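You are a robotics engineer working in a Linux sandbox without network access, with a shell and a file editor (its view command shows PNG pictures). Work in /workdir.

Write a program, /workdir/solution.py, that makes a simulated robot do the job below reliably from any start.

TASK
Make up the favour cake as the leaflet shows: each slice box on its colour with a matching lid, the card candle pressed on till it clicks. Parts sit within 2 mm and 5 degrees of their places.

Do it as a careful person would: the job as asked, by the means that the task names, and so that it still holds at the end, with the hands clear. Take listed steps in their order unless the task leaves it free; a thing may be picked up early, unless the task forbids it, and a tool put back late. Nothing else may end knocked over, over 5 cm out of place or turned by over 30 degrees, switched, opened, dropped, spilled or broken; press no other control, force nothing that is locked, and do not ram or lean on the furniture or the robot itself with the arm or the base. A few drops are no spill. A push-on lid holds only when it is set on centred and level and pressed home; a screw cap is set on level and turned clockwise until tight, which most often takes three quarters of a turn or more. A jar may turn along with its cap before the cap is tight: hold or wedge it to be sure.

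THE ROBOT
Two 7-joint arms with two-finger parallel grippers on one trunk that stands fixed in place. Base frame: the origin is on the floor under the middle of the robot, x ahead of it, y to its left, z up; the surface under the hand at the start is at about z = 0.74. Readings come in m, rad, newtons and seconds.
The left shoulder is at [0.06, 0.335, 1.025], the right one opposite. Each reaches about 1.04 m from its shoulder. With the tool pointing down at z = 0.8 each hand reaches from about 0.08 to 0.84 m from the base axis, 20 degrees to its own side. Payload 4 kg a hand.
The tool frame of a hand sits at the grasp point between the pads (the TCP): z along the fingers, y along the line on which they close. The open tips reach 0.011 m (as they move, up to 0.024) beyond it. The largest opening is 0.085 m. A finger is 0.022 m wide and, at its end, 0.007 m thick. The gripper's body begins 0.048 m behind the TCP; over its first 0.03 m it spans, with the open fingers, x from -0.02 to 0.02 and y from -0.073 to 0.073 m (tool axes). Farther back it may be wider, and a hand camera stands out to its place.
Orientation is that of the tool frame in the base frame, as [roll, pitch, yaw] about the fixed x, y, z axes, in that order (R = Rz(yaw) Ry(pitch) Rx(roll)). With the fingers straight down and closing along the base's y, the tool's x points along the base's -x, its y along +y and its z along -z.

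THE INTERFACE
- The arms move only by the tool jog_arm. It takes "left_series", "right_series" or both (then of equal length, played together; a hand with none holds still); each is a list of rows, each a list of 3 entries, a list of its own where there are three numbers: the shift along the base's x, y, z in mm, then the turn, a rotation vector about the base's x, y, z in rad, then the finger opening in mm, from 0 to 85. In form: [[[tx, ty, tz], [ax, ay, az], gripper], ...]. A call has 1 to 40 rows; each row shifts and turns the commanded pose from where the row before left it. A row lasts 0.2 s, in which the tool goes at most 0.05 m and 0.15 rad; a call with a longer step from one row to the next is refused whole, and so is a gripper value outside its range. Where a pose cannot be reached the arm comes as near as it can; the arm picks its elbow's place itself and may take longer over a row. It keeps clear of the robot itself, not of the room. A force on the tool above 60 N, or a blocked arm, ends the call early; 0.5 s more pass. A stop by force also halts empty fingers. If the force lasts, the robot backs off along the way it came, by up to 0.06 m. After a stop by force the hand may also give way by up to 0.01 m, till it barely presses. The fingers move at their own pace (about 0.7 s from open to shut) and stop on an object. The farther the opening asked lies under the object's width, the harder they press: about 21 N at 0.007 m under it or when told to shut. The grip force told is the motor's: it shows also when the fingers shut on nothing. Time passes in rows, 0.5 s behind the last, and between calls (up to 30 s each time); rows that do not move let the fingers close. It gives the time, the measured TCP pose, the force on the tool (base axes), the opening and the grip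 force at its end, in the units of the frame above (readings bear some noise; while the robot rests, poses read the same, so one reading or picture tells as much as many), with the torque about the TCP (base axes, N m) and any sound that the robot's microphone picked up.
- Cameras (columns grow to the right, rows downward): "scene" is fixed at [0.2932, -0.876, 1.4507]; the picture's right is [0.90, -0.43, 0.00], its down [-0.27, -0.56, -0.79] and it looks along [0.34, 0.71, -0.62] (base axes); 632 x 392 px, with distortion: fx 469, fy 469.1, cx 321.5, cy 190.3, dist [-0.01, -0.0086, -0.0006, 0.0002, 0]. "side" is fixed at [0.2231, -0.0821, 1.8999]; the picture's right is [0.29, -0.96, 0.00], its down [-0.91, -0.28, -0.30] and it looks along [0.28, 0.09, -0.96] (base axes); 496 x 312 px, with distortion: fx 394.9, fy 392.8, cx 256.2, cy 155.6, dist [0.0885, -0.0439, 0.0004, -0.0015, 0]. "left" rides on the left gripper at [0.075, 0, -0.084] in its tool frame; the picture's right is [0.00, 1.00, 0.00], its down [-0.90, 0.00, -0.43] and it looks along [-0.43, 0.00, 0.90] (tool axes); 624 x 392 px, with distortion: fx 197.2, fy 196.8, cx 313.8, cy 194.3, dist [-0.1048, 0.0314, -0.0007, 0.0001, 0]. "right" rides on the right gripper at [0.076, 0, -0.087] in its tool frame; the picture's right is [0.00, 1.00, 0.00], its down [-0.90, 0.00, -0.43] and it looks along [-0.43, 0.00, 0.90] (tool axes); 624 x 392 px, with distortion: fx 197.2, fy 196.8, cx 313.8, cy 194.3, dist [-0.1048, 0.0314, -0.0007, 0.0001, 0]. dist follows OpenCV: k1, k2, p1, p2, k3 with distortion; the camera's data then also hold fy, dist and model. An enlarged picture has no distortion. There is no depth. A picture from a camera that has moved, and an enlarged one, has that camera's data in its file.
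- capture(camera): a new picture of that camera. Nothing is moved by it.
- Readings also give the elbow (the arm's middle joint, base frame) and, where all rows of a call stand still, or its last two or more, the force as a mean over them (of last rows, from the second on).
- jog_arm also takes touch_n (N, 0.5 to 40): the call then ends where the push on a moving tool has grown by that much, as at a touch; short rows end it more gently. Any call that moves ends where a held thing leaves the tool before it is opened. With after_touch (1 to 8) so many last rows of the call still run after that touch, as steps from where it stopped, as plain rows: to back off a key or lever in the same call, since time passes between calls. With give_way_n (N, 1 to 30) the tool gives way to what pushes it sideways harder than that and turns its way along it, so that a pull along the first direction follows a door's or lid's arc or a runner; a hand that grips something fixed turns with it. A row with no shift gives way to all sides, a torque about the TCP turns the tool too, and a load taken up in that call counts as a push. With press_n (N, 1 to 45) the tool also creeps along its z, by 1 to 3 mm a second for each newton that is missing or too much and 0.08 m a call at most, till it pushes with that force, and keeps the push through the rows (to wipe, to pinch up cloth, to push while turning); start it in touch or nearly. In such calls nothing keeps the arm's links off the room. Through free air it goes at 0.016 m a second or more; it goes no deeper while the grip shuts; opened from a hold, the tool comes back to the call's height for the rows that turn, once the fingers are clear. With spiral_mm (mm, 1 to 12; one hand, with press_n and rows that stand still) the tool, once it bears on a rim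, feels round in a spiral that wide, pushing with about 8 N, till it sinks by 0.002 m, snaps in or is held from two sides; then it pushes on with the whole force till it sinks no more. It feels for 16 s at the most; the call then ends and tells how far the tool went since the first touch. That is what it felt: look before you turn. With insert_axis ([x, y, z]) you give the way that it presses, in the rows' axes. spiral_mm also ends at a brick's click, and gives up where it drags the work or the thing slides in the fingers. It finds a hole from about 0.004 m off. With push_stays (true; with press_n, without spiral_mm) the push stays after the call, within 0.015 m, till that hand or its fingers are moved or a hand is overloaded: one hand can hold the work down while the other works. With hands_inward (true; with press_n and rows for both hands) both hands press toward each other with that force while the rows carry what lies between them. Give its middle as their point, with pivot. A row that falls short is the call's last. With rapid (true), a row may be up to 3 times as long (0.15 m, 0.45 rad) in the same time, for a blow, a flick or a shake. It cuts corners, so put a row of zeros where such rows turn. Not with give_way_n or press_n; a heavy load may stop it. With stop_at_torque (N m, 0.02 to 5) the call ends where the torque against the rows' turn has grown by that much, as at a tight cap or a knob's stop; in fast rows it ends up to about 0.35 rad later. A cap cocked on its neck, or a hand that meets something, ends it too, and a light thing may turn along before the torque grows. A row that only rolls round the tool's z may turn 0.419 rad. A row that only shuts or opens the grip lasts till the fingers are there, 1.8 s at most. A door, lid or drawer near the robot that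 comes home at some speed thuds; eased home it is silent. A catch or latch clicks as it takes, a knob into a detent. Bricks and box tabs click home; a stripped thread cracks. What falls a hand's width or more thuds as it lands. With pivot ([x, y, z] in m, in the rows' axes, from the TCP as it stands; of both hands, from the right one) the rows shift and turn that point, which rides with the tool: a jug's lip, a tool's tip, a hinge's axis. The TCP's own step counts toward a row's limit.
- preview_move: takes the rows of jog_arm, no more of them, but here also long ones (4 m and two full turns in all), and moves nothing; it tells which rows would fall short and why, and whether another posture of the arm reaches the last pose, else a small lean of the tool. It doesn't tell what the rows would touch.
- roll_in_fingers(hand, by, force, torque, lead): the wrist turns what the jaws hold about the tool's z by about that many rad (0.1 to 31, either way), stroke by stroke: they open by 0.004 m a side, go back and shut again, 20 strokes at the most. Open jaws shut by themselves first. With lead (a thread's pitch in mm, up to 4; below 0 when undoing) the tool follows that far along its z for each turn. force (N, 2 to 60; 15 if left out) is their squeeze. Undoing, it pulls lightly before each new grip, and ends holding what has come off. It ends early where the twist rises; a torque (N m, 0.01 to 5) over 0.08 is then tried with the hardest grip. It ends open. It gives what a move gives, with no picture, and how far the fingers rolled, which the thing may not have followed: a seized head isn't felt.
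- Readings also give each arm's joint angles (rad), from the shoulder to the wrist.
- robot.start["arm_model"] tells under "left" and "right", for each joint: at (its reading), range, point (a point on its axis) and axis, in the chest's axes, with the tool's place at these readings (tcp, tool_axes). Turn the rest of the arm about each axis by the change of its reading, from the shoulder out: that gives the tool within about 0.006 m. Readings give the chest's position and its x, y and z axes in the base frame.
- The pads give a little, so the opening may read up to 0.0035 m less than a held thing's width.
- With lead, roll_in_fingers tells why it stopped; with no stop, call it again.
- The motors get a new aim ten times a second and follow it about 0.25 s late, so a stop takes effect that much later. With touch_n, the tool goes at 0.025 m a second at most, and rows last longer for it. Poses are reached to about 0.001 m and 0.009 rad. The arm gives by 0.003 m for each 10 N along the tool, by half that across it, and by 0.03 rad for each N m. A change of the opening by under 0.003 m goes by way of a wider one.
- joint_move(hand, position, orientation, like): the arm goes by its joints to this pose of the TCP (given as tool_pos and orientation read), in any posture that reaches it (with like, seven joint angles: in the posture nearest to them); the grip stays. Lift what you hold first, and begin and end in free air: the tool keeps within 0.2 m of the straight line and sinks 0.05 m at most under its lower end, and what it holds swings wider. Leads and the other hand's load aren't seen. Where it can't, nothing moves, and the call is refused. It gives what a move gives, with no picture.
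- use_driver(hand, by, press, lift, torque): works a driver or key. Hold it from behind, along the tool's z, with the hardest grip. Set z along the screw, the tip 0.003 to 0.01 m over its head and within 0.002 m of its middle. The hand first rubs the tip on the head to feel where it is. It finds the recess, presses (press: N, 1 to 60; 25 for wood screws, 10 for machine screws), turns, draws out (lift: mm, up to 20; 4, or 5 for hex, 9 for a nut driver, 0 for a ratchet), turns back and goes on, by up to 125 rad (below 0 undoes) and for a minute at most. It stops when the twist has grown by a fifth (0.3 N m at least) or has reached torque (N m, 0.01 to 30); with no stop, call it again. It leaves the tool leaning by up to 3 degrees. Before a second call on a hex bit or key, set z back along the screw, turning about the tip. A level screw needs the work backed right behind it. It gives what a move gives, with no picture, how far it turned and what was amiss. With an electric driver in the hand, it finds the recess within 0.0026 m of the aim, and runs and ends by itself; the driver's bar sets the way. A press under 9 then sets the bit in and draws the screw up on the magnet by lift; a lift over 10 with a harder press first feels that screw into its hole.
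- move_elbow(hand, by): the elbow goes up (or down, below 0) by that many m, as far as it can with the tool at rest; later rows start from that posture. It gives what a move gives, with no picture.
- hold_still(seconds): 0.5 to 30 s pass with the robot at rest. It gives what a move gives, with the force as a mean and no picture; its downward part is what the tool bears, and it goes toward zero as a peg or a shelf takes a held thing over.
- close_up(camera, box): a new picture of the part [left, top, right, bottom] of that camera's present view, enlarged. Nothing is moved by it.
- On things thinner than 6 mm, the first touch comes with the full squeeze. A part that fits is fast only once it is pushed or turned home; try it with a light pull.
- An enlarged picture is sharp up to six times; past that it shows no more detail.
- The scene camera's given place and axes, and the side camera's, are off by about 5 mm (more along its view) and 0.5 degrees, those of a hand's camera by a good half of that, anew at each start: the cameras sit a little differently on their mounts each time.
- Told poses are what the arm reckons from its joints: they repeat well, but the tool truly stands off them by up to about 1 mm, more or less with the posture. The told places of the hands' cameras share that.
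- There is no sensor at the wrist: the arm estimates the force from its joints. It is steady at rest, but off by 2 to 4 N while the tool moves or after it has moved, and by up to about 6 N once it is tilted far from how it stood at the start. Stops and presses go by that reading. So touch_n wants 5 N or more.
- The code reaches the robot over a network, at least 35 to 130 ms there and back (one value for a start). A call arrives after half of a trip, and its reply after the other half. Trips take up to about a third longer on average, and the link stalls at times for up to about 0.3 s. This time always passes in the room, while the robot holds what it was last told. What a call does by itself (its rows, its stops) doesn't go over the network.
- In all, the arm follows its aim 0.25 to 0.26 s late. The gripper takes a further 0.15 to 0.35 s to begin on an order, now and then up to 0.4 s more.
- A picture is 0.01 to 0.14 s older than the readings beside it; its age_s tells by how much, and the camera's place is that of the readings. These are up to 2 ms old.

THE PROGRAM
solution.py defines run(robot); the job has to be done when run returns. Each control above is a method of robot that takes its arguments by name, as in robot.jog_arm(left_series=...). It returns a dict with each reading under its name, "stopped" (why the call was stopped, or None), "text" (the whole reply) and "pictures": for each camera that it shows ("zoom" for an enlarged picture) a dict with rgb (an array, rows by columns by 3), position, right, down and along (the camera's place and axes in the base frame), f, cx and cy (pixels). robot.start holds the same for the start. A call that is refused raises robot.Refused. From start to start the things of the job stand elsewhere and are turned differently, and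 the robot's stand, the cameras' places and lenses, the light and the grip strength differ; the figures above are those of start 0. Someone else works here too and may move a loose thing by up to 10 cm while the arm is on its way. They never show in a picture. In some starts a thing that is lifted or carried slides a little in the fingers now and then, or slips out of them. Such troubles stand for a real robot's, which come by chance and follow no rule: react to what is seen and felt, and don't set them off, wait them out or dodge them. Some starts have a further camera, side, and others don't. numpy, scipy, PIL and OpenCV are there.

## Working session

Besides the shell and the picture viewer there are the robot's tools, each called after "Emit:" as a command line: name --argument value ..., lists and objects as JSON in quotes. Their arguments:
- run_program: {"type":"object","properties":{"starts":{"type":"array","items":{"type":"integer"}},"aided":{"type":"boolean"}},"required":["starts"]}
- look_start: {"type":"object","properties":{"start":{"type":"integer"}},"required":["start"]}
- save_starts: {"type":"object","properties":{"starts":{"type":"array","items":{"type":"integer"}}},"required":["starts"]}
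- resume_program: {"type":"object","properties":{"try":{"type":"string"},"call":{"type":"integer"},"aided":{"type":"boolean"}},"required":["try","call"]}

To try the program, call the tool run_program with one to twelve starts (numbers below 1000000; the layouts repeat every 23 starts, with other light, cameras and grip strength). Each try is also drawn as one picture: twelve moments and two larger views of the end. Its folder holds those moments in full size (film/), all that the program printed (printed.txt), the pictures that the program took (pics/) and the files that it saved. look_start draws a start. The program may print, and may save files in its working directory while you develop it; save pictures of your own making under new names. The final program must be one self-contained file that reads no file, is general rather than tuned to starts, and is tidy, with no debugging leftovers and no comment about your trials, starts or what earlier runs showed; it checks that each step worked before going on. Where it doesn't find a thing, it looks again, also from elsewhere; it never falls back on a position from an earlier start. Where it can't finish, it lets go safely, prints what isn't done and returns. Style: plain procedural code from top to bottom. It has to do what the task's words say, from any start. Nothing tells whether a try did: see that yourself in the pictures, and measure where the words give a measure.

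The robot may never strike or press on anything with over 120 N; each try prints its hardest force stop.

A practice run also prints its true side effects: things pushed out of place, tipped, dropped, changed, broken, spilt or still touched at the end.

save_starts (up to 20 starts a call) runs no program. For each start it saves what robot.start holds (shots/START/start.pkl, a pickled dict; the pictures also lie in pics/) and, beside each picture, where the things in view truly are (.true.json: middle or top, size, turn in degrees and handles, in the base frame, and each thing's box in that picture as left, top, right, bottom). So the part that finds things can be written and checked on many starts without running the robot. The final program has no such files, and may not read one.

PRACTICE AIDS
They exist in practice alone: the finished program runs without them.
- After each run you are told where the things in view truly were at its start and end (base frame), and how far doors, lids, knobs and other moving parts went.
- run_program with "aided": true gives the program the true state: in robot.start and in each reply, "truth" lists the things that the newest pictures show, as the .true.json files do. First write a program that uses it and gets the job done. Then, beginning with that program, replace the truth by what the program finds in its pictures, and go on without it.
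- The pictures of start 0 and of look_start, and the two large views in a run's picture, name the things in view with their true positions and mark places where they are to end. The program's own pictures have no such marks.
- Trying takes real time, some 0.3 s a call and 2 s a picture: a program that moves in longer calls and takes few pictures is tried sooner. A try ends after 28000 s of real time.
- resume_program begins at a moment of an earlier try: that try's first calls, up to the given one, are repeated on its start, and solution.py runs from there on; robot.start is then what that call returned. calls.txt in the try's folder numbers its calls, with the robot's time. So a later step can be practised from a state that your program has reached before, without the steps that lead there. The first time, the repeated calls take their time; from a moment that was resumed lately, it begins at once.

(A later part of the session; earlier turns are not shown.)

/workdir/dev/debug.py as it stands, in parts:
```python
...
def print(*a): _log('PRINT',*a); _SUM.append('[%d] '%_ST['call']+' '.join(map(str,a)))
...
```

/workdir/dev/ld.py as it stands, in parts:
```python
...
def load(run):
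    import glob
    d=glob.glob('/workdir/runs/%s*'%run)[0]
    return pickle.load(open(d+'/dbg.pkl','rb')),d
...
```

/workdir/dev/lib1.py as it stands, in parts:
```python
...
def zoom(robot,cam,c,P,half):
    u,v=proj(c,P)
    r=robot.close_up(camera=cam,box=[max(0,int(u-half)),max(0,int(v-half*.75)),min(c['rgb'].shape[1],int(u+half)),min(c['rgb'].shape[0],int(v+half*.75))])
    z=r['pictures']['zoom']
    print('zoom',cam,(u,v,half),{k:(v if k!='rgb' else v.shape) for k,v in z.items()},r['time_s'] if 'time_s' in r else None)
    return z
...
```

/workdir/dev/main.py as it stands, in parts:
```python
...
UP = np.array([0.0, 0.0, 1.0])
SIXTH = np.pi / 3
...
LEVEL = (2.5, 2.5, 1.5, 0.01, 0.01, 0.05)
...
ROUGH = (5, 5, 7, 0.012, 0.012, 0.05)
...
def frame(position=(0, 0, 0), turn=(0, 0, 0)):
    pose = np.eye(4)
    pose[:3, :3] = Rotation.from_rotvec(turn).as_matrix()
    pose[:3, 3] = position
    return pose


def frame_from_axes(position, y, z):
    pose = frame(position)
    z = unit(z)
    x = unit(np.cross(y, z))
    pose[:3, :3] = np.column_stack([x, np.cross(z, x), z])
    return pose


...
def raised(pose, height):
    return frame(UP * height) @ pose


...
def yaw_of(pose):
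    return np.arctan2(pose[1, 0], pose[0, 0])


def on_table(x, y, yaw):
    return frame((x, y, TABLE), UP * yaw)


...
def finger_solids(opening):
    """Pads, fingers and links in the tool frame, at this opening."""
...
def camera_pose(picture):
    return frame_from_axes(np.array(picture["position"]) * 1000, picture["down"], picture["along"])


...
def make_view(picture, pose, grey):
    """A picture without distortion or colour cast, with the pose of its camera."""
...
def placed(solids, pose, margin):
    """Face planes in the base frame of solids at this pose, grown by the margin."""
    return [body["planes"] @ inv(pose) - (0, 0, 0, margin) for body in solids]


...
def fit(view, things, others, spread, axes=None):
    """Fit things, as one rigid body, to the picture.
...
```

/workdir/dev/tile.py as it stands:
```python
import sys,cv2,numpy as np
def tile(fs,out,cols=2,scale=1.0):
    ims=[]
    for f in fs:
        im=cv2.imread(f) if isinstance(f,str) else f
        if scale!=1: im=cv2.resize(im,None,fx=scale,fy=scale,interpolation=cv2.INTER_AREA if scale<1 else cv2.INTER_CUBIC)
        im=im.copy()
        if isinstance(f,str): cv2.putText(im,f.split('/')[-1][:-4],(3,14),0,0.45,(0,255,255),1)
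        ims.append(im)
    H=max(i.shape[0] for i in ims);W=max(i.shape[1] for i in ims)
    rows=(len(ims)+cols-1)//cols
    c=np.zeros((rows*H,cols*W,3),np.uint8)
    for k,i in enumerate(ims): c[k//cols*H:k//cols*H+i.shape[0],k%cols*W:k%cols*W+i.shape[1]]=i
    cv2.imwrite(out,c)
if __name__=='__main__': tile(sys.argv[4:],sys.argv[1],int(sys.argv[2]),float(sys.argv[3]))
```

Emit:
run_program --starts '[3071,3072,3073,3074,3075,3076,3077,3078,3079,3080,3081,3082]'

```text
start 3071: the program ran to its end; ended at 622 s after 307 calls; force stops 0; side effects: none; picture: runs/036_start3071/film.png
truly, at the start (base frame, m): cake board middle [0.665, 0.03, 0.754], turned -90.0 degrees; pink slice box middle [0.497, -0.036, 0.762], turned -166.0 degrees; pink slice lid middle [0.76, -0.369, 0.754], turned 149.0 degrees; yellow slice box middle [0.761, 0.205, 0.762], turned 67.0 degrees; yellow slice lid middle [0.482, -0.195, 0.754], turned -88.0 degrees; teal slice box middle [0.625, 0.421, 0.762], turned -3.0 degrees; teal slice lid middle [0.642, -0.131, 0.754], turned 102.0 degrees; pink slice box middle [0.509, 0.207, 0.762], turned -140.0 degrees; pink slice lid middle [0.506, -0.33, 0.754], turned -86.0 degrees; yellow slice box middle [0.493, 0.379, 0.762], turned 115.0 degrees; yellow slice lid middle [0.778, -0.199, 0.754], turned -43.0 degrees; teal slice box middle [0.762, 0.344, 0.762], turned -27.0 degrees; teal slice lid middle [0.635, -0.242, 0.754], turned 119.0 degrees; card candle middle [0.825, 0.022, 0.8], turned -83.0 degrees
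truly, at the end (base frame, m): cake board middle [0.665, 0.03, 0.754], turned -90.0 degrees; pink slice box middle [0.71, 0.03, 0.768], turned -90.0 degrees; pink slice lid middle [0.71, 0.03, 0.798], turned -90.0 degrees; yellow slice box middle [0.687, 0.069, 0.768], turned -30.0 degrees; yellow slice lid middle [0.687, 0.069, 0.798], turned -30.0 degrees; teal slice box middle [0.688, -0.009, 0.768], turned -150.0 degrees; teal slice lid middle [0.643, 0.069, 0.798], turned 30.0 degrees; pink slice box middle [0.62, 0.03, 0.768], turned 90.0 degrees; pink slice lid middle [0.62, 0.031, 0.798], turned 90.0 degrees; yellow slice box middle [0.642, -0.01, 0.768], turned 150.0 degrees; yellow slice lid middle [0.642, -0.009, 0.798], turned 150.0 degrees; teal slice box middle [0.643, 0.069, 0.768], turned 30.0 degrees; teal slice lid middle [0.688, -0.009, 0.798], turned -150.0 degrees; card candle middle [0.665, 0.03, 0.809], turned -38.0 degrees; long divider middle [0.617, 0.765, 0.766], turned -90.0 degrees; long divider middle [0.653, 0.765, 0.766], turned -90.0 degrees
setback: the yellow box slipped out of the fingers
setback: the pink lid slipped out of the fingers
the cake is made up

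start 3072: the program ran to its end; ended at 641 s after 314 calls; force stops 0; side effects: none; picture: runs/036_start3072/film.png
truly, at the start (base frame, m): cake board middle [0.482, 0.017, 0.754], turned 95.0 degrees; pink slice box middle [0.527, 0.225, 0.762], turned 176.0 degrees; pink slice lid middle [0.728, -0.228, 0.754], turned -75.0 degrees; yellow slice box middle [0.861, 0.378, 0.762], turned 85.0 degrees; yellow slice lid middle [0.702, -0.358, 0.754], turned 101.0 degrees; teal slice box middle [0.389, 0.242, 0.762], turned 82.0 degrees; teal slice lid middle [0.609, -0.152, 0.754], turned -11.0 degrees; pink slice box middle [0.724, 0.187, 0.762], turned 123.0 degrees; pink slice lid middle [0.468, -0.16, 0.754], turned -39.0 degrees; yellow slice box middle [0.51, 0.368, 0.762], turned -51.0 degrees; yellow slice lid middle [0.737, -0.042, 0.754], turned 102.0 degrees; teal slice box middle [0.738, 0.383, 0.762], turned -44.0 degrees; teal slice lid middle [0.522, -0.345, 0.754], turned -6.0 degrees; card candle middle [0.734, 0.054, 0.8], turned -87.0 degrees; peg block middle [0.734, 0.054, 0.75], turned -87.0 degrees
truly, at the end (base frame, m): cake board middle [0.482, 0.016, 0.754], turned 95.0 degrees; pink slice box middle [0.527, 0.02, 0.768], turned -85.0 degrees; pink slice lid middle [0.437, 0.012, 0.798], turned 95.0 degrees; yellow slice box middle [0.464, -0.025, 0.768], turned 155.0 degrees; yellow slice lid middle [0.501, 0.057, 0.798], turned -26.0 degrees; teal slice box middle [0.457, 0.054, 0.768], turned 35.0 degrees; teal slice lid middle [0.508, -0.021, 0.798], turned -145.0 degrees; pink slice box middle [0.438, 0.013, 0.768], turned 95.0 degrees; pink slice lid middle [0.527, 0.02, 0.798], turned -85.0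 degrees; yellow slice box middle [0.501, 0.058, 0.768], turned -26.0 degrees; yellow slice lid middle [0.463, -0.024, 0.798], turned 155.0 degrees; teal slice box middle [0.508, -0.021, 0.768], turned -145.0 degrees; teal slice lid middle [0.457, 0.054, 0.798], turned 35.0 degrees; card candle middle [0.482, 0.016, 0.809], turned -83.0 degrees; brass button middle [0.503, 0.74, 0.746], turned -90.0 degrees; long divider middle [0.567, 0.765, 0.766], turned -90.0 degrees
setback: the yellow box slipped out of the fingers
setback: the teal box slipped out of the fingers
setback: the yellow lid is no longer where it was
the cake is made up

start 3073: the program ran to its end; ended at 526 s after 283 calls; force stops 0; side effects: none; picture: runs/036_start3073/film.png
truly, at the start (base frame, m): cake board middle [0.615, -0.07, 0.754], turned -90.0 degrees; pink slice box middle [0.493, 0.145, 0.762], turned -146.0 degrees; pink slice lid middle [0.668, -0.411, 0.754], turned -2.0 degrees; yellow slice box middle [0.729, 0.256, 0.762], turned 149.0 degrees; yellow slice lid middle [0.495, -0.268, 0.754], turned -122.0 degrees; teal slice box middle [0.692, 0.102, 0.762], turned -145.0 degrees; teal slice lid middle [0.63, -0.283, 0.754], turned 87.0 degrees; pink slice box middle [0.447, 0.02, 0.762], turned 86.0 degrees; pink slice lid middle [0.447, -0.455, 0.754], turned -93.0 degrees; yellow slice box middle [0.503, 0.347, 0.762], turned 106.0 degrees; yellow slice lid middle [0.72, -0.26, 0.754], turned -95.0 degrees; teal slice box middle [0.628, 0.346, 0.762], turned 99.0 degrees; teal slice lid middle [0.796, -0.391, 0.754], turned 67.0 degrees; card candle middle [0.753, -0.045, 0.8], turned -87.0 degrees
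truly, at the end (base frame, m): cake board middle [0.615, -0.07, 0.754], turned -90.0 degrees; pink slice box middle [0.66, -0.07, 0.768], turned -90.0 degrees; pink slice lid middle [0.57, -0.07, 0.798], turned 90.0 degrees; yellow slice box middle [0.592, -0.109, 0.768], turned 150.0 degrees; yellow slice lid middle [0.593, -0.109, 0.798], turned 150.0 degrees; teal slice box middle [0.638, -0.109, 0.768], turned -150.0 degrees; teal slice lid middle [0.637, -0.109, 0.798], turned -150.0 degrees; pink slice box middle [0.571, -0.07, 0.768], turned 90.0 degrees; pink slice lid middle [0.66, -0.07, 0.798], turned -90.0 degrees; yellow slice box middle [0.637, -0.032, 0.768], turned -30.0 degrees; yellow slice lid middle [0.637, -0.032, 0.798], turned -30.0 degrees; teal slice box middle [0.592, -0.031, 0.768], turned 30.0 degrees; teal slice lid middle [0.591, -0.031, 0.798], turned 30.0 degrees; card candle middle [0.615, -0.07, 0.809], turned -87.0 degrees; long divider middle [0.567, 0.665, 0.766], turned -90.0 degrees; long divider middle [0.603, 0.665, 0.766], turned -90.0 degrees
the cake is made up

start 3074: the program ran to its end; ended at 729 s after 338 calls; force stops 0; side effects: none; picture: runs/036_start3074/film.png
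truly, at the start (base frame, m): cake board middle [0.649, -0.074, 0.754], turned -91.0 degrees; pink slice box middle [0.44, -0.008, 0.762], turned -94.0 degrees; pink slice lid middle [0.76, -0.397, 0.754], turned -88.0 degrees; yellow slice box middle [0.694, 0.216, 0.762], turned -24.0 degrees; yellow slice lid middle [0.522, -0.295, 0.754], turned -12.0 degrees; teal slice box middle [0.93, 0.293, 0.762], turned 167.0 degrees; teal slice lid middle [0.928, -0.322, 0.754], turned 167.0 degrees; pink slice box middle [0.784, 0.329, 0.762], turned 90.0 degrees; pink slice lid middle [0.627, -0.523, 0.754], turned -150.0 degrees; yellow slice box middle [0.53, 0.117, 0.762], turned -17.0 degrees; yellow slice lid middle [0.654, -0.268, 0.754], turned 128.0 degrees; teal slice box middle [0.464, 0.299, 0.762], turned 28.0 degrees; teal slice lid middle [0.62, -0.398, 0.754], turned 85.0 degrees; card candle middle [0.809, -0.011, 0.8], turned -112.0 degrees
truly, at the end (base frame, m): cake board middle [0.649, -0.075, 0.754], turned -91.0 degrees; pink slice box middle [0.694, -0.076, 0.768], turned -91.0 degrees; pink slice lid middle [0.604, -0.074, 0.798], turned 89.0 degrees; yellow slice box middle [0.626, -0.112, 0.768], turned 149.0 degrees; yellow slice lid middle [0.626, -0.113, 0.798], turned 149.0 degrees; teal slice box middle [0.628, -0.035, 0.768], turned 29.0 degrees; teal slice lid middle [0.628, -0.035, 0.798], turned 29.0 degrees; pink slice box middle [0.605, -0.074, 0.768], turned 89.0 degrees; pink slice lid middle [0.694, -0.076, 0.798], turned -91.0 degrees; yellow slice box middle [0.672, -0.037, 0.768], turned -31.0 degrees; yellow slice lid middle [0.672, -0.037, 0.798], turned -31.0 degrees; teal slice box middle [0.671, -0.114, 0.768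], turned -151.0 degrees; teal slice lid middle [0.671, -0.114, 0.798], turned -151.0 degrees; card candle middle [0.649, -0.075, 0.809], turned -68.0 degrees; brass button middle [0.553, 0.64, 0.746], turned -90.0 degrees; long divider middle [0.617, 0.665, 0.766], turned -90.0 degrees
setback: the yellow box is no longer where it was
setback: the pink box slipped out of the fingers
setback: the pink box slipped out of the fingers
the cake is made up

start 3075: the program ran to its end; ended at 632 s after 318 calls; force stops 0; side effects: none; picture: runs/036_start3075/film.png
truly, at the start (base frame, m): cake board middle [0.665, 0.03, 0.754], turned -90.0 degrees; pink slice box middle [0.458, 0.123, 0.762], turned 14.0 degrees; pink slice lid middle [0.768, -0.281, 0.754], turned -104.0 degrees; yellow slice box middle [0.708, 0.281, 0.762], turned -80.0 degrees; yellow slice lid middle [0.469, 0.026, 0.754], turned 90.0 degrees; teal slice box middle [0.885, 0.379, 0.762], turned -148.0 degrees; teal slice lid middle [0.676, -0.298, 0.754], turned 85.0 degrees; pink slice box middle [0.752, 0.412, 0.762], turned -54.0 degrees; pink slice lid middle [0.726, -0.163, 0.754], turned -58.0 degrees; yellow slice box middle [0.607, 0.375, 0.762], turned 56.0 degrees; yellow slice lid middle [0.928, -0.283, 0.754], turned 92.0 degrees; teal slice box middle [0.42, 0.34, 0.762], turned -69.0 degrees; teal slice lid middle [0.58, -0.184, 0.754], turned -92.0 degrees; card candle middle [0.672, 0.182, 0.8], turned -84.0 degrees; peg block middle [0.672, 0.182, 0.75], turned -84.0 degrees
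truly, at the end (base frame, m): cake board middle [0.666, 0.03, 0.754], turned -90.0 degrees; pink slice box middle [0.62, 0.029, 0.768], turned 90.0 degrees; pink slice lid middle [0.711, 0.03, 0.798], turned -90.0 degrees; yellow slice box middle [0.688, 0.069, 0.768], turned -30.0 degrees; yellow slice lid middle [0.688, 0.069, 0.798], turned -30.0 degrees; teal slice box middle [0.643, 0.069, 0.768], turned 30.0 degrees; teal slice lid middle [0.689, -0.009, 0.798], turned -150.0 degrees; pink slice box middle [0.711, 0.03, 0.768], turned -90.0 degrees; pink slice lid middle [0.62, 0.03, 0.798], turned 90.0 degrees; yellow slice box middle [0.643, -0.009, 0.768], turned 150.0 degrees; yellow slice lid middle [0.643, -0.009, 0.798], turned 150.0 degrees; teal slice box middle [0.689, -0.009, 0.768], turned -150.0 degrees; teal slice lid middle [0.644, 0.069, 0.798], turned 30.0 degrees; card candle middle [0.666, 0.03, 0.809], turned -84.0 degrees; brass button middle [0.553, 0.74, 0.746], turned -90.0 degrees; long divider middle [0.617, 0.765, 0.766], turned -90.0 degrees
setback: the yellow lid slipped out of the fingers
the cake is made up

start 3076: the program ran to its end; ended at 550 s after 277 calls; force stops 0; side effects: none; picture: runs/036_start3076/film.png
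truly, at the start (base frame, m): cake board middle [0.635, -0.035, 0.754], turned -77.0 degrees; pink slice box middle [0.579, 0.224, 0.762], turned -103.0 degrees; pink slice lid middle [0.947, -0.324, 0.754], turned 176.0 degrees; yellow slice box middle [0.753, 0.411, 0.762], turned 149.0 degrees; yellow slice lid middle [0.754, -0.347, 0.754], turned -76.0 degrees; teal slice box middle [0.749, 0.302, 0.762], turned 145.0 degrees; teal slice lid middle [0.623, -0.225, 0.754], turned 20.0 degrees; pink slice box middle [0.736, 0.168, 0.762], turned -28.0 degrees; pink slice lid middle [0.481, -0.257, 0.754], turned -128.0 degrees; yellow slice box middle [0.633, 0.401, 0.762], turned -69.0 degrees; yellow slice lid middle [0.839, -0.199, 0.754], turned -109.0 degrees; teal slice box middle [0.951, 0.346, 0.762], turned 141.0 degrees; teal slice lid middle [0.643, -0.45, 0.754], turned 17.0 degrees; card candle middle [0.833, 0.043, 0.8], turned -57.0 degrees
truly, at the end (base frame, m): cake board middle [0.635, -0.035, 0.754], turned -77.0 degrees; pink slice box middle [0.679, -0.025, 0.768], turned -77.0 degrees; pink slice lid middle [0.591, -0.044, 0.798], turned 103.0 degrees; yellow slice box middle [0.622, -0.078, 0.768], turned 163.0 degrees; yellow slice lid middle [0.648, 0.008, 0.798], turned -17.0 degrees; teal slice box middle [0.665, -0.068, 0.768], turned -137.0 degrees; teal slice lid middle [0.604, -0.001, 0.798], turned 43.0 degrees; pink slice box middle [0.591, -0.045, 0.768], turned 103.0 degrees; pink slice lid middle [0.679, -0.025, 0.798], turned -77.0 degrees; yellow slice box middle [0.648, 0.008, 0.768], turned -17.0 degrees; yellow slice lid middle [0.621, -0.078, 0.798], turned 163.0 degrees; teal slice box middle [0.604, -0.002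, 0.768], turned 43.0 degrees; teal slice lid middle [0.665, -0.069, 0.798], turned -137.0 degrees; card candle middle [0.635, -0.035, 0.809], turned -45.0 degrees; brass button middle [0.603, 0.69, 0.746], turned -90.0 degrees; long divider middle [0.667, 0.715, 0.766], turned -90.0 degrees
the cake is made up

start 3077: the program ran to its end; ended at 563 s after 297 calls; force stops 0; side effects: none; picture: runs/036_start3077/film.png
truly, at the start (base frame, m): cake board middle [0.615, 0.08, 0.754], turned -90.0 degrees; pink slice box middle [0.739, 0.511, 0.762], turned -175.0 degrees; pink slice lid middle [0.872, -0.224, 0.754], turned 128.0 degrees; yellow slice box middle [0.678, 0.242, 0.762], turned -82.0 degrees; yellow slice lid middle [0.411, 0.042, 0.754], turned -153.0 degrees; teal slice box middle [0.646, 0.414, 0.762], turned -88.0 degrees; teal slice lid middle [0.427, -0.125, 0.754], turned 20.0 degrees; pink slice box middle [0.362, 0.183, 0.762], turned 31.0 degrees; pink slice lid middle [0.382, -0.255, 0.754], turned 77.0 degrees; yellow slice box middle [0.454, 0.426, 0.762], turned 80.0 degrees; yellow slice lid middle [0.576, -0.097, 0.754], turned -39.0 degrees; teal slice box middle [0.739, 0.359, 0.762], turned -168.0 degrees; teal slice lid middle [0.754, -0.18, 0.754], turned 15.0 degrees; card candle middle [0.759, 0.068, 0.8], turned -73.0 degrees; peg block middle [0.759, 0.068, 0.75], turned -73.0 degrees
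truly, at the end (base frame, m): cake board middle [0.615, 0.08, 0.754], turned -90.0 degrees; pink slice box middle [0.57, 0.08, 0.768], turned 90.0 degrees; pink slice lid middle [0.57, 0.08, 0.798], turned 90.0 degrees; yellow slice box middle [0.637, 0.119, 0.768], turned -30.0 degrees; yellow slice lid middle [0.592, 0.041, 0.798], turned 150.0 degrees; teal slice box middle [0.593, 0.119, 0.768], turned 30.0 degrees; teal slice lid middle [0.637, 0.041, 0.798], turned -150.0 degrees; pink slice box middle [0.66, 0.08, 0.768], turned -90.0 degrees; pink slice lid middle [0.661, 0.081, 0.798], turned -90.0 degrees; yellow slice box middle [0.592, 0.041, 0.768], turned 150.0 degrees; yellow slice lid middle [0.637, 0.119, 0.798], turned -30.0 degrees; teal slice box middle [0.637, 0.041, 0.768], turned -150.0 degrees; teal slice lid middle [0.593, 0.119, 0.798], turned 30.0 degrees; card candle middle [0.615, 0.08, 0.809], turned -72.0 degrees; brass button middle [0.503, 0.79, 0.746], turned -90.0 degrees; long divider middle [0.567, 0.815, 0.766], turned -90.0 degrees
the cake is made up

start 3078: the program ran to its end; ended at 527 s after 274 calls; force stops 0; side effects: none; picture: runs/036_start3078/film.png
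truly, at the start (base frame, m): cake board middle [0.603, -0.063, 0.754], turned 97.0 degrees; pink slice box middle [0.454, 0.155, 0.762], turned -82.0 degrees; pink slice lid middle [0.659, -0.367, 0.754], turned 15.0 degrees; yellow slice box middle [0.785, 0.083, 0.762], turned 99.0 degrees; yellow slice lid middle [0.778, -0.221, 0.754], turned 114.0 degrees; teal slice box middle [0.693, 0.255, 0.762], turned 109.0 degrees; teal slice lid middle [0.65, -0.278, 0.754], turned -1.0 degrees; pink slice box middle [0.676, 0.126, 0.762], turned 92.0 degrees; pink slice lid middle [0.522, -0.317, 0.754], turned -44.0 degrees; yellow slice box middle [0.587, 0.251, 0.762], turned 143.0 degrees; yellow slice lid middle [0.772, -0.351, 0.754], turned -36.0 degrees; teal slice box middle [0.837, 0.265, 0.762], turned 160.0 degrees; teal slice lid middle [0.698, -0.509, 0.754], turned 116.0 degrees; card candle middle [0.823, -0.077, 0.8], turned -73.0 degrees
truly, at the end (base frame, m): cake board middle [0.603, -0.063, 0.754], turned 97.0 degrees; pink slice box middle [0.648, -0.058, 0.768], turned -83.0 degrees; pink slice lid middle [0.559, -0.068, 0.798], turned 96.0 degrees; yellow slice box middle [0.585, -0.104, 0.768], turned 157.0 degrees; yellow slice lid middle [0.585, -0.104, 0.798], turned 157.0 degrees; teal slice box middle [0.63, -0.099, 0.768], turned -143.0 degrees; teal slice lid middle [0.63, -0.099, 0.798], turned -143.0 degrees; pink slice box middle [0.559, -0.068, 0.768], turned 96.0 degrees; pink slice lid middle [0.648, -0.057, 0.798], turned -83.0 degrees; yellow slice box middle [0.621, -0.021, 0.768], turned -24.0 degrees; yellow slice lid middle [0.621, -0.021, 0.798], turned -24.0 degrees; teal slice box middle [0.577, -0.027, 0.768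], turned 37.0 degrees; teal slice lid middle [0.577, -0.027, 0.798], turned 37.0 degrees; card candle middle [0.603, -0.063, 0.809], turned -36.0 degrees; brass button middle [0.553, 0.64, 0.746], turned -90.0 degrees; long divider middle [0.617, 0.665, 0.766], turned -90.0 degrees
the cake is made up

start 3079: the program ran to its end; ended at 582 s after 295 calls; force stops 0; side effects: none; picture: runs/036_start3079/film.png
truly, at the start (base frame, m): cake board middle [0.487, -0.123, 0.754], turned -36.0 degrees; pink slice box middle [0.509, 0.118, 0.762], turned 21.0 degrees; pink slice lid middle [0.739, -0.155, 0.754], turned -143.0 degrees; yellow slice box middle [0.73, 0.339, 0.762], turned -168.0 degrees; yellow slice lid middle [0.446, -0.337, 0.754], turned 12.0 degrees; teal slice box middle [0.712, 0.224, 0.762], turned 103.0 degrees; teal slice lid middle [0.557, -0.371, 0.754], turned -2.0 degrees; pink slice box middle [0.699, 0.118, 0.762], turned 83.0 degrees; pink slice lid middle [0.595, -0.546, 0.754], turned 58.0 degrees; yellow slice box middle [0.49, 0.286, 0.762], turned -15.0 degrees; yellow slice lid middle [0.84, -0.475, 0.754], turned -51.0 degrees; teal slice box middle [0.816, 0.209, 0.762], turned -31.0 degrees; teal slice lid middle [0.708, -0.327, 0.754], turned 37.0 degrees; card candle middle [0.757, 0.022, 0.8], turned -113.0 degrees; peg block middle [0.757, 0.022, 0.75], turned -113.0 degrees
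truly, at the end (base frame, m): cake board middle [0.488, -0.123, 0.754], turned -35.0 degrees; pink slice box middle [0.461, -0.16, 0.768], turned 145.0 degrees; pink slice lid middle [0.514, -0.086, 0.798], turned -35.0 degrees; yellow slice box middle [0.506, -0.164, 0.768], turned -156.0 degrees; yellow slice lid middle [0.469, -0.081, 0.798], turned 25.0 degrees; teal slice box middle [0.533, -0.127, 0.768], turned -96.0 degrees; teal slice lid middle [0.442, -0.118, 0.798], turned 85.0 degrees; pink slice box middle [0.513, -0.086, 0.768], turned -35.0 degrees; pink slice lid middle [0.462, -0.16, 0.798], turned 145.0 degrees; yellow slice box middle [0.469, -0.082, 0.768], turned 25.0 degrees; yellow slice lid middle [0.506, -0.164, 0.798], turned -156.0 degrees; teal slice box middle [0.443, -0.119, 0.768], turned 85.0 degrees; teal slice lid middle [0.532, -0.126, 0.798], turned -96.0 degrees; card candle middle [0.488, -0.123, 0.809], turned -58.0 degrees; brass button middle [0.553, 0.59, 0.746], turned -90.0 degrees; long divider middle [0.617, 0.615, 0.766], turned -90.0 degrees
setback: the yellow lid slipped out of the fingers
the cake is made up

start 3080: the program ran to its end; ended at 609 s after 308 calls; force stops 0; side effects: none; picture: runs/036_start3080/film.png
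truly, at the start (base frame, m): cake board middle [0.615, 0.03, 0.754], turned -90.0 degrees; pink slice box middle [0.406, 0.122, 0.762], turned 76.0 degrees; pink slice lid middle [0.391, -0.246, 0.754], turned -171.0 degrees; yellow slice box middle [0.73, 0.268, 0.762], turned 12.0 degrees; yellow slice lid middle [0.718, -0.189, 0.754], turned -95.0 degrees; teal slice box middle [0.571, 0.4, 0.762], turned 26.0 degrees; teal slice lid middle [0.788, -0.305, 0.754], turned 41.0 degrees; pink slice box middle [0.549, 0.209, 0.762], turned -41.0 degrees; pink slice lid middle [0.573, -0.129, 0.754], turned 171.0 degrees; yellow slice box middle [0.32, 0.242, 0.762], turned -8.0 degrees; yellow slice lid middle [0.397, 0.01, 0.754], turned -129.0 degrees; teal slice box middle [0.817, 0.369, 0.762], turned 116.0 degrees; teal slice lid middle [0.52, -0.4, 0.754], turned 137.0 degrees; card candle middle [0.761, 0.116, 0.8], turned -96.0 degrees; peg block middle [0.761, 0.116, 0.75], turned -96.0 degrees
truly, at the end (base frame, m): cake board middle [0.616, 0.03, 0.754], turned -90.0 degrees; pink slice box middle [0.571, 0.029, 0.768], turned 90.0 degrees; pink slice lid middle [0.571, 0.029, 0.798], turned 90.0 degrees; yellow slice box middle [0.639, 0.069, 0.768], turned -30.0 degrees; yellow slice lid middle [0.639, 0.069, 0.798], turned -30.0 degrees; teal slice box middle [0.638, -0.009, 0.768], turned -150.0 degrees; teal slice lid middle [0.593, 0.069, 0.798], turned 30.0 degrees; pink slice box middle [0.661, 0.03, 0.768], turned -90.0 degrees; pink slice lid middle [0.661, 0.029, 0.798], turned -90.0 degrees; yellow slice box middle [0.593, -0.009, 0.768], turned 150.0 degrees; yellow slice lid middle [0.593, -0.009, 0.798], turned 150.0 degrees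; teal slice box middle [0.593, 0.069, 0.768], turned 30.0 degrees; teal slice lid middle [0.638, -0.009, 0.798], turned -150.0 degrees; card candle middle [0.616, 0.03, 0.809], turned -95.0 degrees; brass button middle [0.503, 0.74, 0.746], turned -90.0 degrees; long divider middle [0.567, 0.765, 0.766], turned -90.0 degrees
setback: the teal box is no longer where it was
the cake is made up

start 3081: the program ran to its end; ended at 583 s after 293 calls; force stops 0; side effects: none; picture: runs/036_start3081/film.png
truly, at the start (base frame, m): cake board middle [0.684, -0.071, 0.754], turned -89.0 degrees; pink slice box middle [0.479, 0.045, 0.762], turned -91.0 degrees; pink slice lid middle [0.679, -0.48, 0.754], turned 177.0 degrees; yellow slice box middle [0.558, 0.316, 0.762], turned 105.0 degrees; yellow slice lid middle [0.584, -0.33, 0.754], turned -87.0 degrees; teal slice box middle [0.734, 0.344, 0.762], turned -15.0 degrees; teal slice lid middle [0.68, -0.259, 0.754], turned -4.0 degrees; pink slice box middle [0.72, 0.116, 0.762], turned -82.0 degrees; pink slice lid middle [0.733, -0.373, 0.754], turned -61.0 degrees; yellow slice box middle [0.584, 0.092, 0.762], turned -95.0 degrees; yellow slice lid middle [0.844, -0.264, 0.754], turned 72.0 degrees; teal slice box middle [0.897, 0.223, 0.762], turned -43.0 degrees; teal slice lid middle [0.568, -0.477, 0.754], turned -100.0 degrees; card candle middle [0.847, -0.072, 0.8], turned -85.0 degrees
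truly, at the end (base frame, m): cake board middle [0.684, -0.07, 0.754], turned -90.0 degrees; pink slice box middle [0.729, -0.07, 0.768], turned -89.0 degrees; pink slice lid middle [0.639, -0.072, 0.798], turned 90.0 degrees; yellow slice box middle [0.662, -0.11, 0.768], turned 150.0 degrees; yellow slice lid middle [0.706, -0.031, 0.798], turned -30.0 degrees; teal slice box middle [0.706, -0.109, 0.768], turned -149.0 degrees; teal slice lid middle [0.661, -0.031, 0.798], turned 30.0 degrees; pink slice box middle [0.639, -0.071, 0.768], turned 90.0 degrees; pink slice lid middle [0.729, -0.07, 0.798], turned -89.0 degrees; yellow slice box middle [0.706, -0.031, 0.768], turned -30.0 degrees; yellow slice lid middle [0.661, -0.11, 0.798], turned 150.0 degrees; teal slice box middle [0.661, -0.031, 0.768], turned 30.0 degrees; teal slice lid middle [0.706, -0.11, 0.798], turned -149.0 degrees; card candle middle [0.684, -0.07, 0.809], turned -54.0 degrees; brass button middle [0.603, 0.64, 0.746], turned -90.0 degrees; long divider middle [0.667, 0.665, 0.766], turned -90.0 degrees
setback: the yellow box slipped out of the fingers
the cake is made up

start 3082: the program ran to its end; ended at 535 s after 279 calls; force stops 0; side effects: none; picture: runs/036_start3082/film.png
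truly, at the start (base frame, m): cake board middle [0.615, -0.02, 0.754], turned -90.0 degrees; pink slice box middle [0.544, 0.192, 0.762], turned -35.0 degrees; pink slice lid middle [0.765, -0.107, 0.754], turned -96.0 degrees; yellow slice box middle [0.751, 0.162, 0.762], turned -110.0 degrees; yellow slice lid middle [0.668, -0.356, 0.754], turned 92.0 degrees; teal slice box middle [0.623, 0.343, 0.762], turned -102.0 degrees; teal slice lid middle [0.551, -0.256, 0.754], turned -83.0 degrees; pink slice box middle [0.42, 0.0, 0.762], turned -86.0 degrees; pink slice lid middle [0.355, -0.375, 0.754], turned 95.0 degrees; yellow slice box middle [0.4, 0.31, 0.762], turned -112.0 degrees; yellow slice lid middle [0.712, -0.253, 0.754], turned 30.0 degrees; teal slice box middle [0.75, 0.309, 0.762], turned -79.0 degrees; teal slice lid middle [0.82, -0.403, 0.754], turned 129.0 degrees; card candle middle [0.756, 0.071, 0.8], turned -74.0 degrees; peg block middle [0.756, 0.071, 0.75], turned -74.0 degrees; leaflet middle [0.913, -0.011, 0.873], turned -90.0 degrees
truly, at the end (base frame, m): cake board middle [0.615, -0.021, 0.754], turned -90.0 degrees; pink slice box middle [0.571, -0.021, 0.768], turned 90.0 degrees; pink slice lid middle [0.661, -0.021, 0.798], turned -90.0 degrees; yellow slice box middle [0.593, -0.059, 0.768], turned 150.0 degrees; yellow slice lid middle [0.593, -0.06, 0.798], turned 150.0 degrees; teal slice box middle [0.638, -0.06, 0.768], turned -150.0 degrees; teal slice lid middle [0.638, -0.06, 0.798], turned -150.0 degrees; pink slice box middle [0.661, -0.021, 0.768], turned -90.0 degrees; pink slice lid middle [0.571, -0.021, 0.798], turned 90.0 degrees; yellow slice box middle [0.639, 0.018, 0.768], turned -30.0 degrees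; yellow slice lid middle [0.639, 0.019, 0.798], turned -30.0 degrees; teal slice box middle [0.593, 0.018, 0.768], turned 30.0 degrees; teal slice lid middle [0.593, 0.018, 0.798], turned 30.0 degrees; card candle middle [0.615, -0.021, 0.809], turned -73.0 degrees; brass button middle [0.503, 0.69, 0.746], turned -90.0 degrees; long divider middle [0.567, 0.715, 0.766], turned -90.0 degrees
the cake is made up
```

```bash
cd /workdir; cat > dev/endrim.py <<'E'
import json,glob,sys,warnings; warnings.simplefilter('ignore')
exec(open('/workdir/dev/main.py').read())
def V(f):
    j=json.load(open(f[:-3]+'json')); j['rgb']=cv2.imread(f)[:,:,::-1]
    return make_view(j,camera_pose(j),1)
mount=frame_from_axes((75,0,-84),(-.9,0,-.43),(-.43,0,.9))
allr=[]
for d in sorted(sum([glob.glob('/workdir/runs/'+g) for g in sys.argv[1:]],[])):
    n=int(d.split('start')[1])%23
    t=[t for t in json.load(open('/workdir/shots/%d/pics/000_scene.true.json'%n))['things'] if t['name']=='cake board'][0]
    x,y,yaw=t['centre'][0]*1000,t['centre'][1]*1000,t['yaw']; out=[]
    for f in sorted(glob.glob(d+'/pics/*zoom.png'))[-5:]:
        v=V(f); v['fingers']=placed(finger_solids(28),v['pose']@inv(mount),8)
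        b={'kind':'board','pose':on_table(x,y,np.radians(yaw+90))}
        P=[frame(turn=UP*k*SIXTH)@frame((45.5,0,6.2)) for k in range(6)]
        c=[b]+[{'kind':'box','pose':b['pose']@p} for p in P]+[{'kind':'lid','pose':b['pose']@p@frame(38.4*UP)} for p in P]
        can=[{'kind':'candle','pose':raised(b['pose'],h)} for h in (16,70)]
        for th,ot,sp in ((c,can,ROUGH),(c,can,LEVEL),([b],c[1:]+can,(.8,.8,.4,.002,.002,.006))):
            m,s=fit(v,th,ot,sp)
            for t in c: t['pose']=m@t['pose']
        if s<.75: continue
        r=[]
        for t in c[7:]:
            m,s2=fit(v,[t],[o for o in c if o is not t]+can,(1,1,.5,.004,.004,.02))
            o=inv(t['pose'])@m@t['pose']
            r.append([o[0,3],o[1,3],np.degrees(yaw_of(o))] if s2>.6 else [np.nan]*3)
        out.append(r)
    if not out: print(d,'no fit'); continue
    r=np.nanmedian(out,0); allr+=list(r)
    print(d[-4:],len(out),np.round(norm(r[:,:2],axis=1),1).tolist())
a=np.array(allr); a=a[~np.isnan(a[:,0])]; e=norm(a[:,:2],axis=1)
print(len(a),'sd',a.std(0).round(2),'top',np.sort(e)[::-1][:8].round(2),'yaw',abs(a[:,2]).max().round(1))
E
python3 dev/endrim.py '035*' '036*'; cat runs/03[56]*/printed.txt | sed 's/pink //;s/teal //;s/yellow //' | sort | uniq -c; grep -l slipped runs/03[56]*/printed.txt | wc -l; cmp solution.py runs/036_start3082/solution.py && echo same
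for r in 3050 3040 3058; do grep -B7 "PRINT.*slipped" runs/034_start$r/log.txt | grep "jog_arm\|PRINT" | cut -c1-210; done
python3 dev/tile.py dev/last_check.png 3 0.7 $(for r in 3071 3072 3074 3079 3081 3082; do ls runs/036_start$r/pics/*zoom.png | tail -1; done)
```

```text
3060 2 [0.3, 0.2, 0.3, nan, nan, 0.1]
3061 2 [0.1, 0.7, nan, 0.4, 0.7, 0.5]
3062 3 [1.1, 0.3, nan, nan, 0.5, 0.3]
3063 2 [0.5, 0.2, 0.2, nan, nan, nan]
3064 1 [nan, nan, 1.0, 0.4, 0.5, 0.6]
3065 3 [0.2, 0.5, nan, nan, 0.9, 0.2]
3066 2 [0.5, 0.6, nan, nan, 0.5, 0.3]
3067 2 [0.2, 0.4, nan, nan, 0.6, 0.1]
3068 2 [0.6, 0.4, nan, nan, 0.5, 0.2]
3069 3 [0.2, 1.0, nan, nan, 0.1, 0.5]
3070 2 [0.2, 0.5, nan, nan, 0.2, 0.2]
3071 1 [0.3, 0.4, 0.1, nan, nan, nan]
3072 2 [nan, 0.1, 0.1, 0.1, 0.6, nan]
3073 2 [0.2, 0.6, 1.4, nan, nan, 0.1]
3074 2 [0.3, 0.4, 0.4, nan, nan, nan]
3075 1 [0.4, nan, nan, 0.5, 0.1, 0.6]
3076 2 [0.5, 0.3, nan, nan, 0.2, 1.0]
3077 2 [0.9, 0.1, nan, nan, 0.1, 0.6]
3078 2 [nan, nan, 0.2, 0.3, 0.7, 0.3]
3079 3 [0.4, 0.4, 0.5, nan, nan, 0.6]
3080 3 [0.2, 0.6, nan, nan, 0.9, 0.1]
3081 2 [0.5, 0.3, 0.3, nan, nan, nan]
3082 3 [0.4, 0.4, nan, nan, 0.5, 0.7]
89 sd [0.32 0.37 0.21] top [1.36 1.06 1.   1.   1.   0.91 0.88 0.85] yaw 0.7
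      4 setback: the box is no longer where it was
      9 setback: the box slipped out of the fingers
      1 setback: the lid is no longer where it was
      4 setback: the lid slipped out of the fingers
     23 the cake is made up
10
same
[149 272s]   . jog_arm left 11 {'touch_n': 8} [600.5, 341.6, 784.9] F [-0.7, 0.0, 2.0] w 0.0207 0.1 q [1.504, -0.485, 0.892, -1.323] 
[150 273s]   . jog_arm left 1  [600.6, 341.6, 785.1] F [-0.5, -0.2, 2.1] w 0.0025 29.0 q [1.504, -0.485, 0.892, -1.323] 
[151 275s]   . jog_arm left 8  [601.1, 340.3, 821.8] F [-0.1, -0.3, -0.5] w 0.0025 28.5 q [1.48, -0.454, 0.969, -1.351] 
[153 278s]   . jog_arm left 22  [595.8, 263.5, 851.5] F [0.3, -3.3, 0.9] w 0.0 27.7 q [1.456, -0.38, 1.018, -1.276] !! ['stopped in row 9 (left hand): the held thing left the tool; the commanded pose is now the
[154 279s]   . jog_arm left 3  [596.3, 268.0, 892.1] F [0.9, -1.3, 0.8] w 0.0 28.1 q [1.407, -0.349, 1.112, -1.302] 
[154 279s] PRINT setback: the teal box slipped out of the fingers
[165 303s]   . jog_arm left 2  [650.1, 317.1, 829.1] F [1.3, 0.6, 0.9] w 0.0201 0.0 q [1.26, -0.524, 1.119, -1.649] 
[166 305s]   . jog_arm left 10 {'touch_n': 8} [649.8, 317.3, 784.0] F [0.7, 0.7, 0.3] w 0.0201 0.1 q [1.29, -0.567, 1.038, -1.63] 
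[167 307s]   . jog_arm left 1  [649.8, 317.2, 784.0] F [0.7, 0.7, 0.4] w 0.0025 31.1 q [1.29, -0.567, 1.038, -1.63] 
[168 309s]   . jog_arm left 7  [650.5, 317.0, 820.3] F [0.2, 0.6, -0.6] w 0.0 24.3 q [1.262, -0.539, 1.11, -1.651] 
[169 310s]   . jog_arm left 3  [652.0, 317.5, 837.3] F [0.4, 0.8, 2.8] w 0.0 29.4 q [1.246, -0.527, 1.14, -1.66] !! ['stopped in row 3 (left hand): the held thing left the tool; the commanded pose is now the me
[169 310s] PRINT setback: the teal box slipped out of the fingers
[88 177s]   . jog_arm right 10 {'touch_n': 8} [582.0, 113.4, 785.1] F [-0.8, -0.4, -0.3] w 0.02 0.1 q [0.731, 0.052, 1.248, -0.288] 
[89 178s]   . jog_arm right 1  [582.0, 113.4, 785.1] F [-0.8, -0.5, -0.4] w 0.0023 34.4 q [0.731, 0.052, 1.248, -0.29] 
[90 180s]   . jog_arm right 7  [582.3, 113.5, 821.1] F [-0.5, 0.6, -0.2] w 0.0023 34.1 q [0.693, 0.051, 1.321, -0.286] 
[92 184s]   . jog_arm right 19  [597.6, 93.9, 852.4] F [-0.5, -0.3, 0.7] w 0.0 32.2 q [0.651, 0.079, 1.389, -0.091] !! ['stopped in row 8 (right hand): the held thing left the tool; the commanded pose is now th
[93 185s]   . jog_arm right 3  [597.1, 94.1, 891.8] F [-1.7, 1.3, -0.3] w 0.0 32.0 q [0.576, 0.073, 1.487, -0.089] 
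[93 185s] PRINT setback: the yellow box slipped out of the fingers
```

View /workdir/dev/last_check.png

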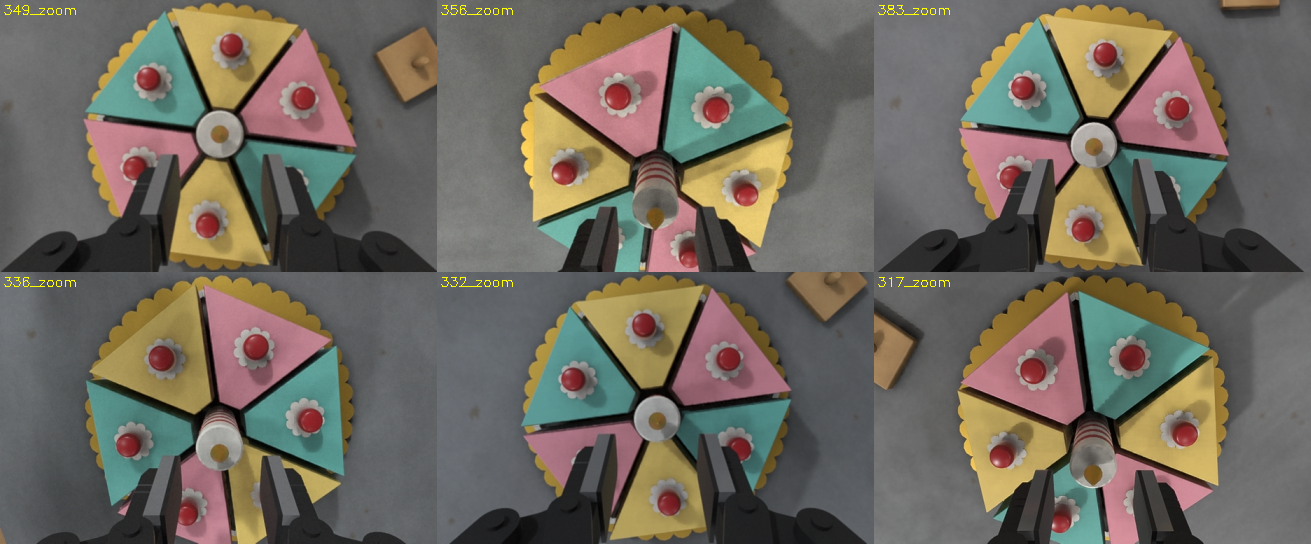

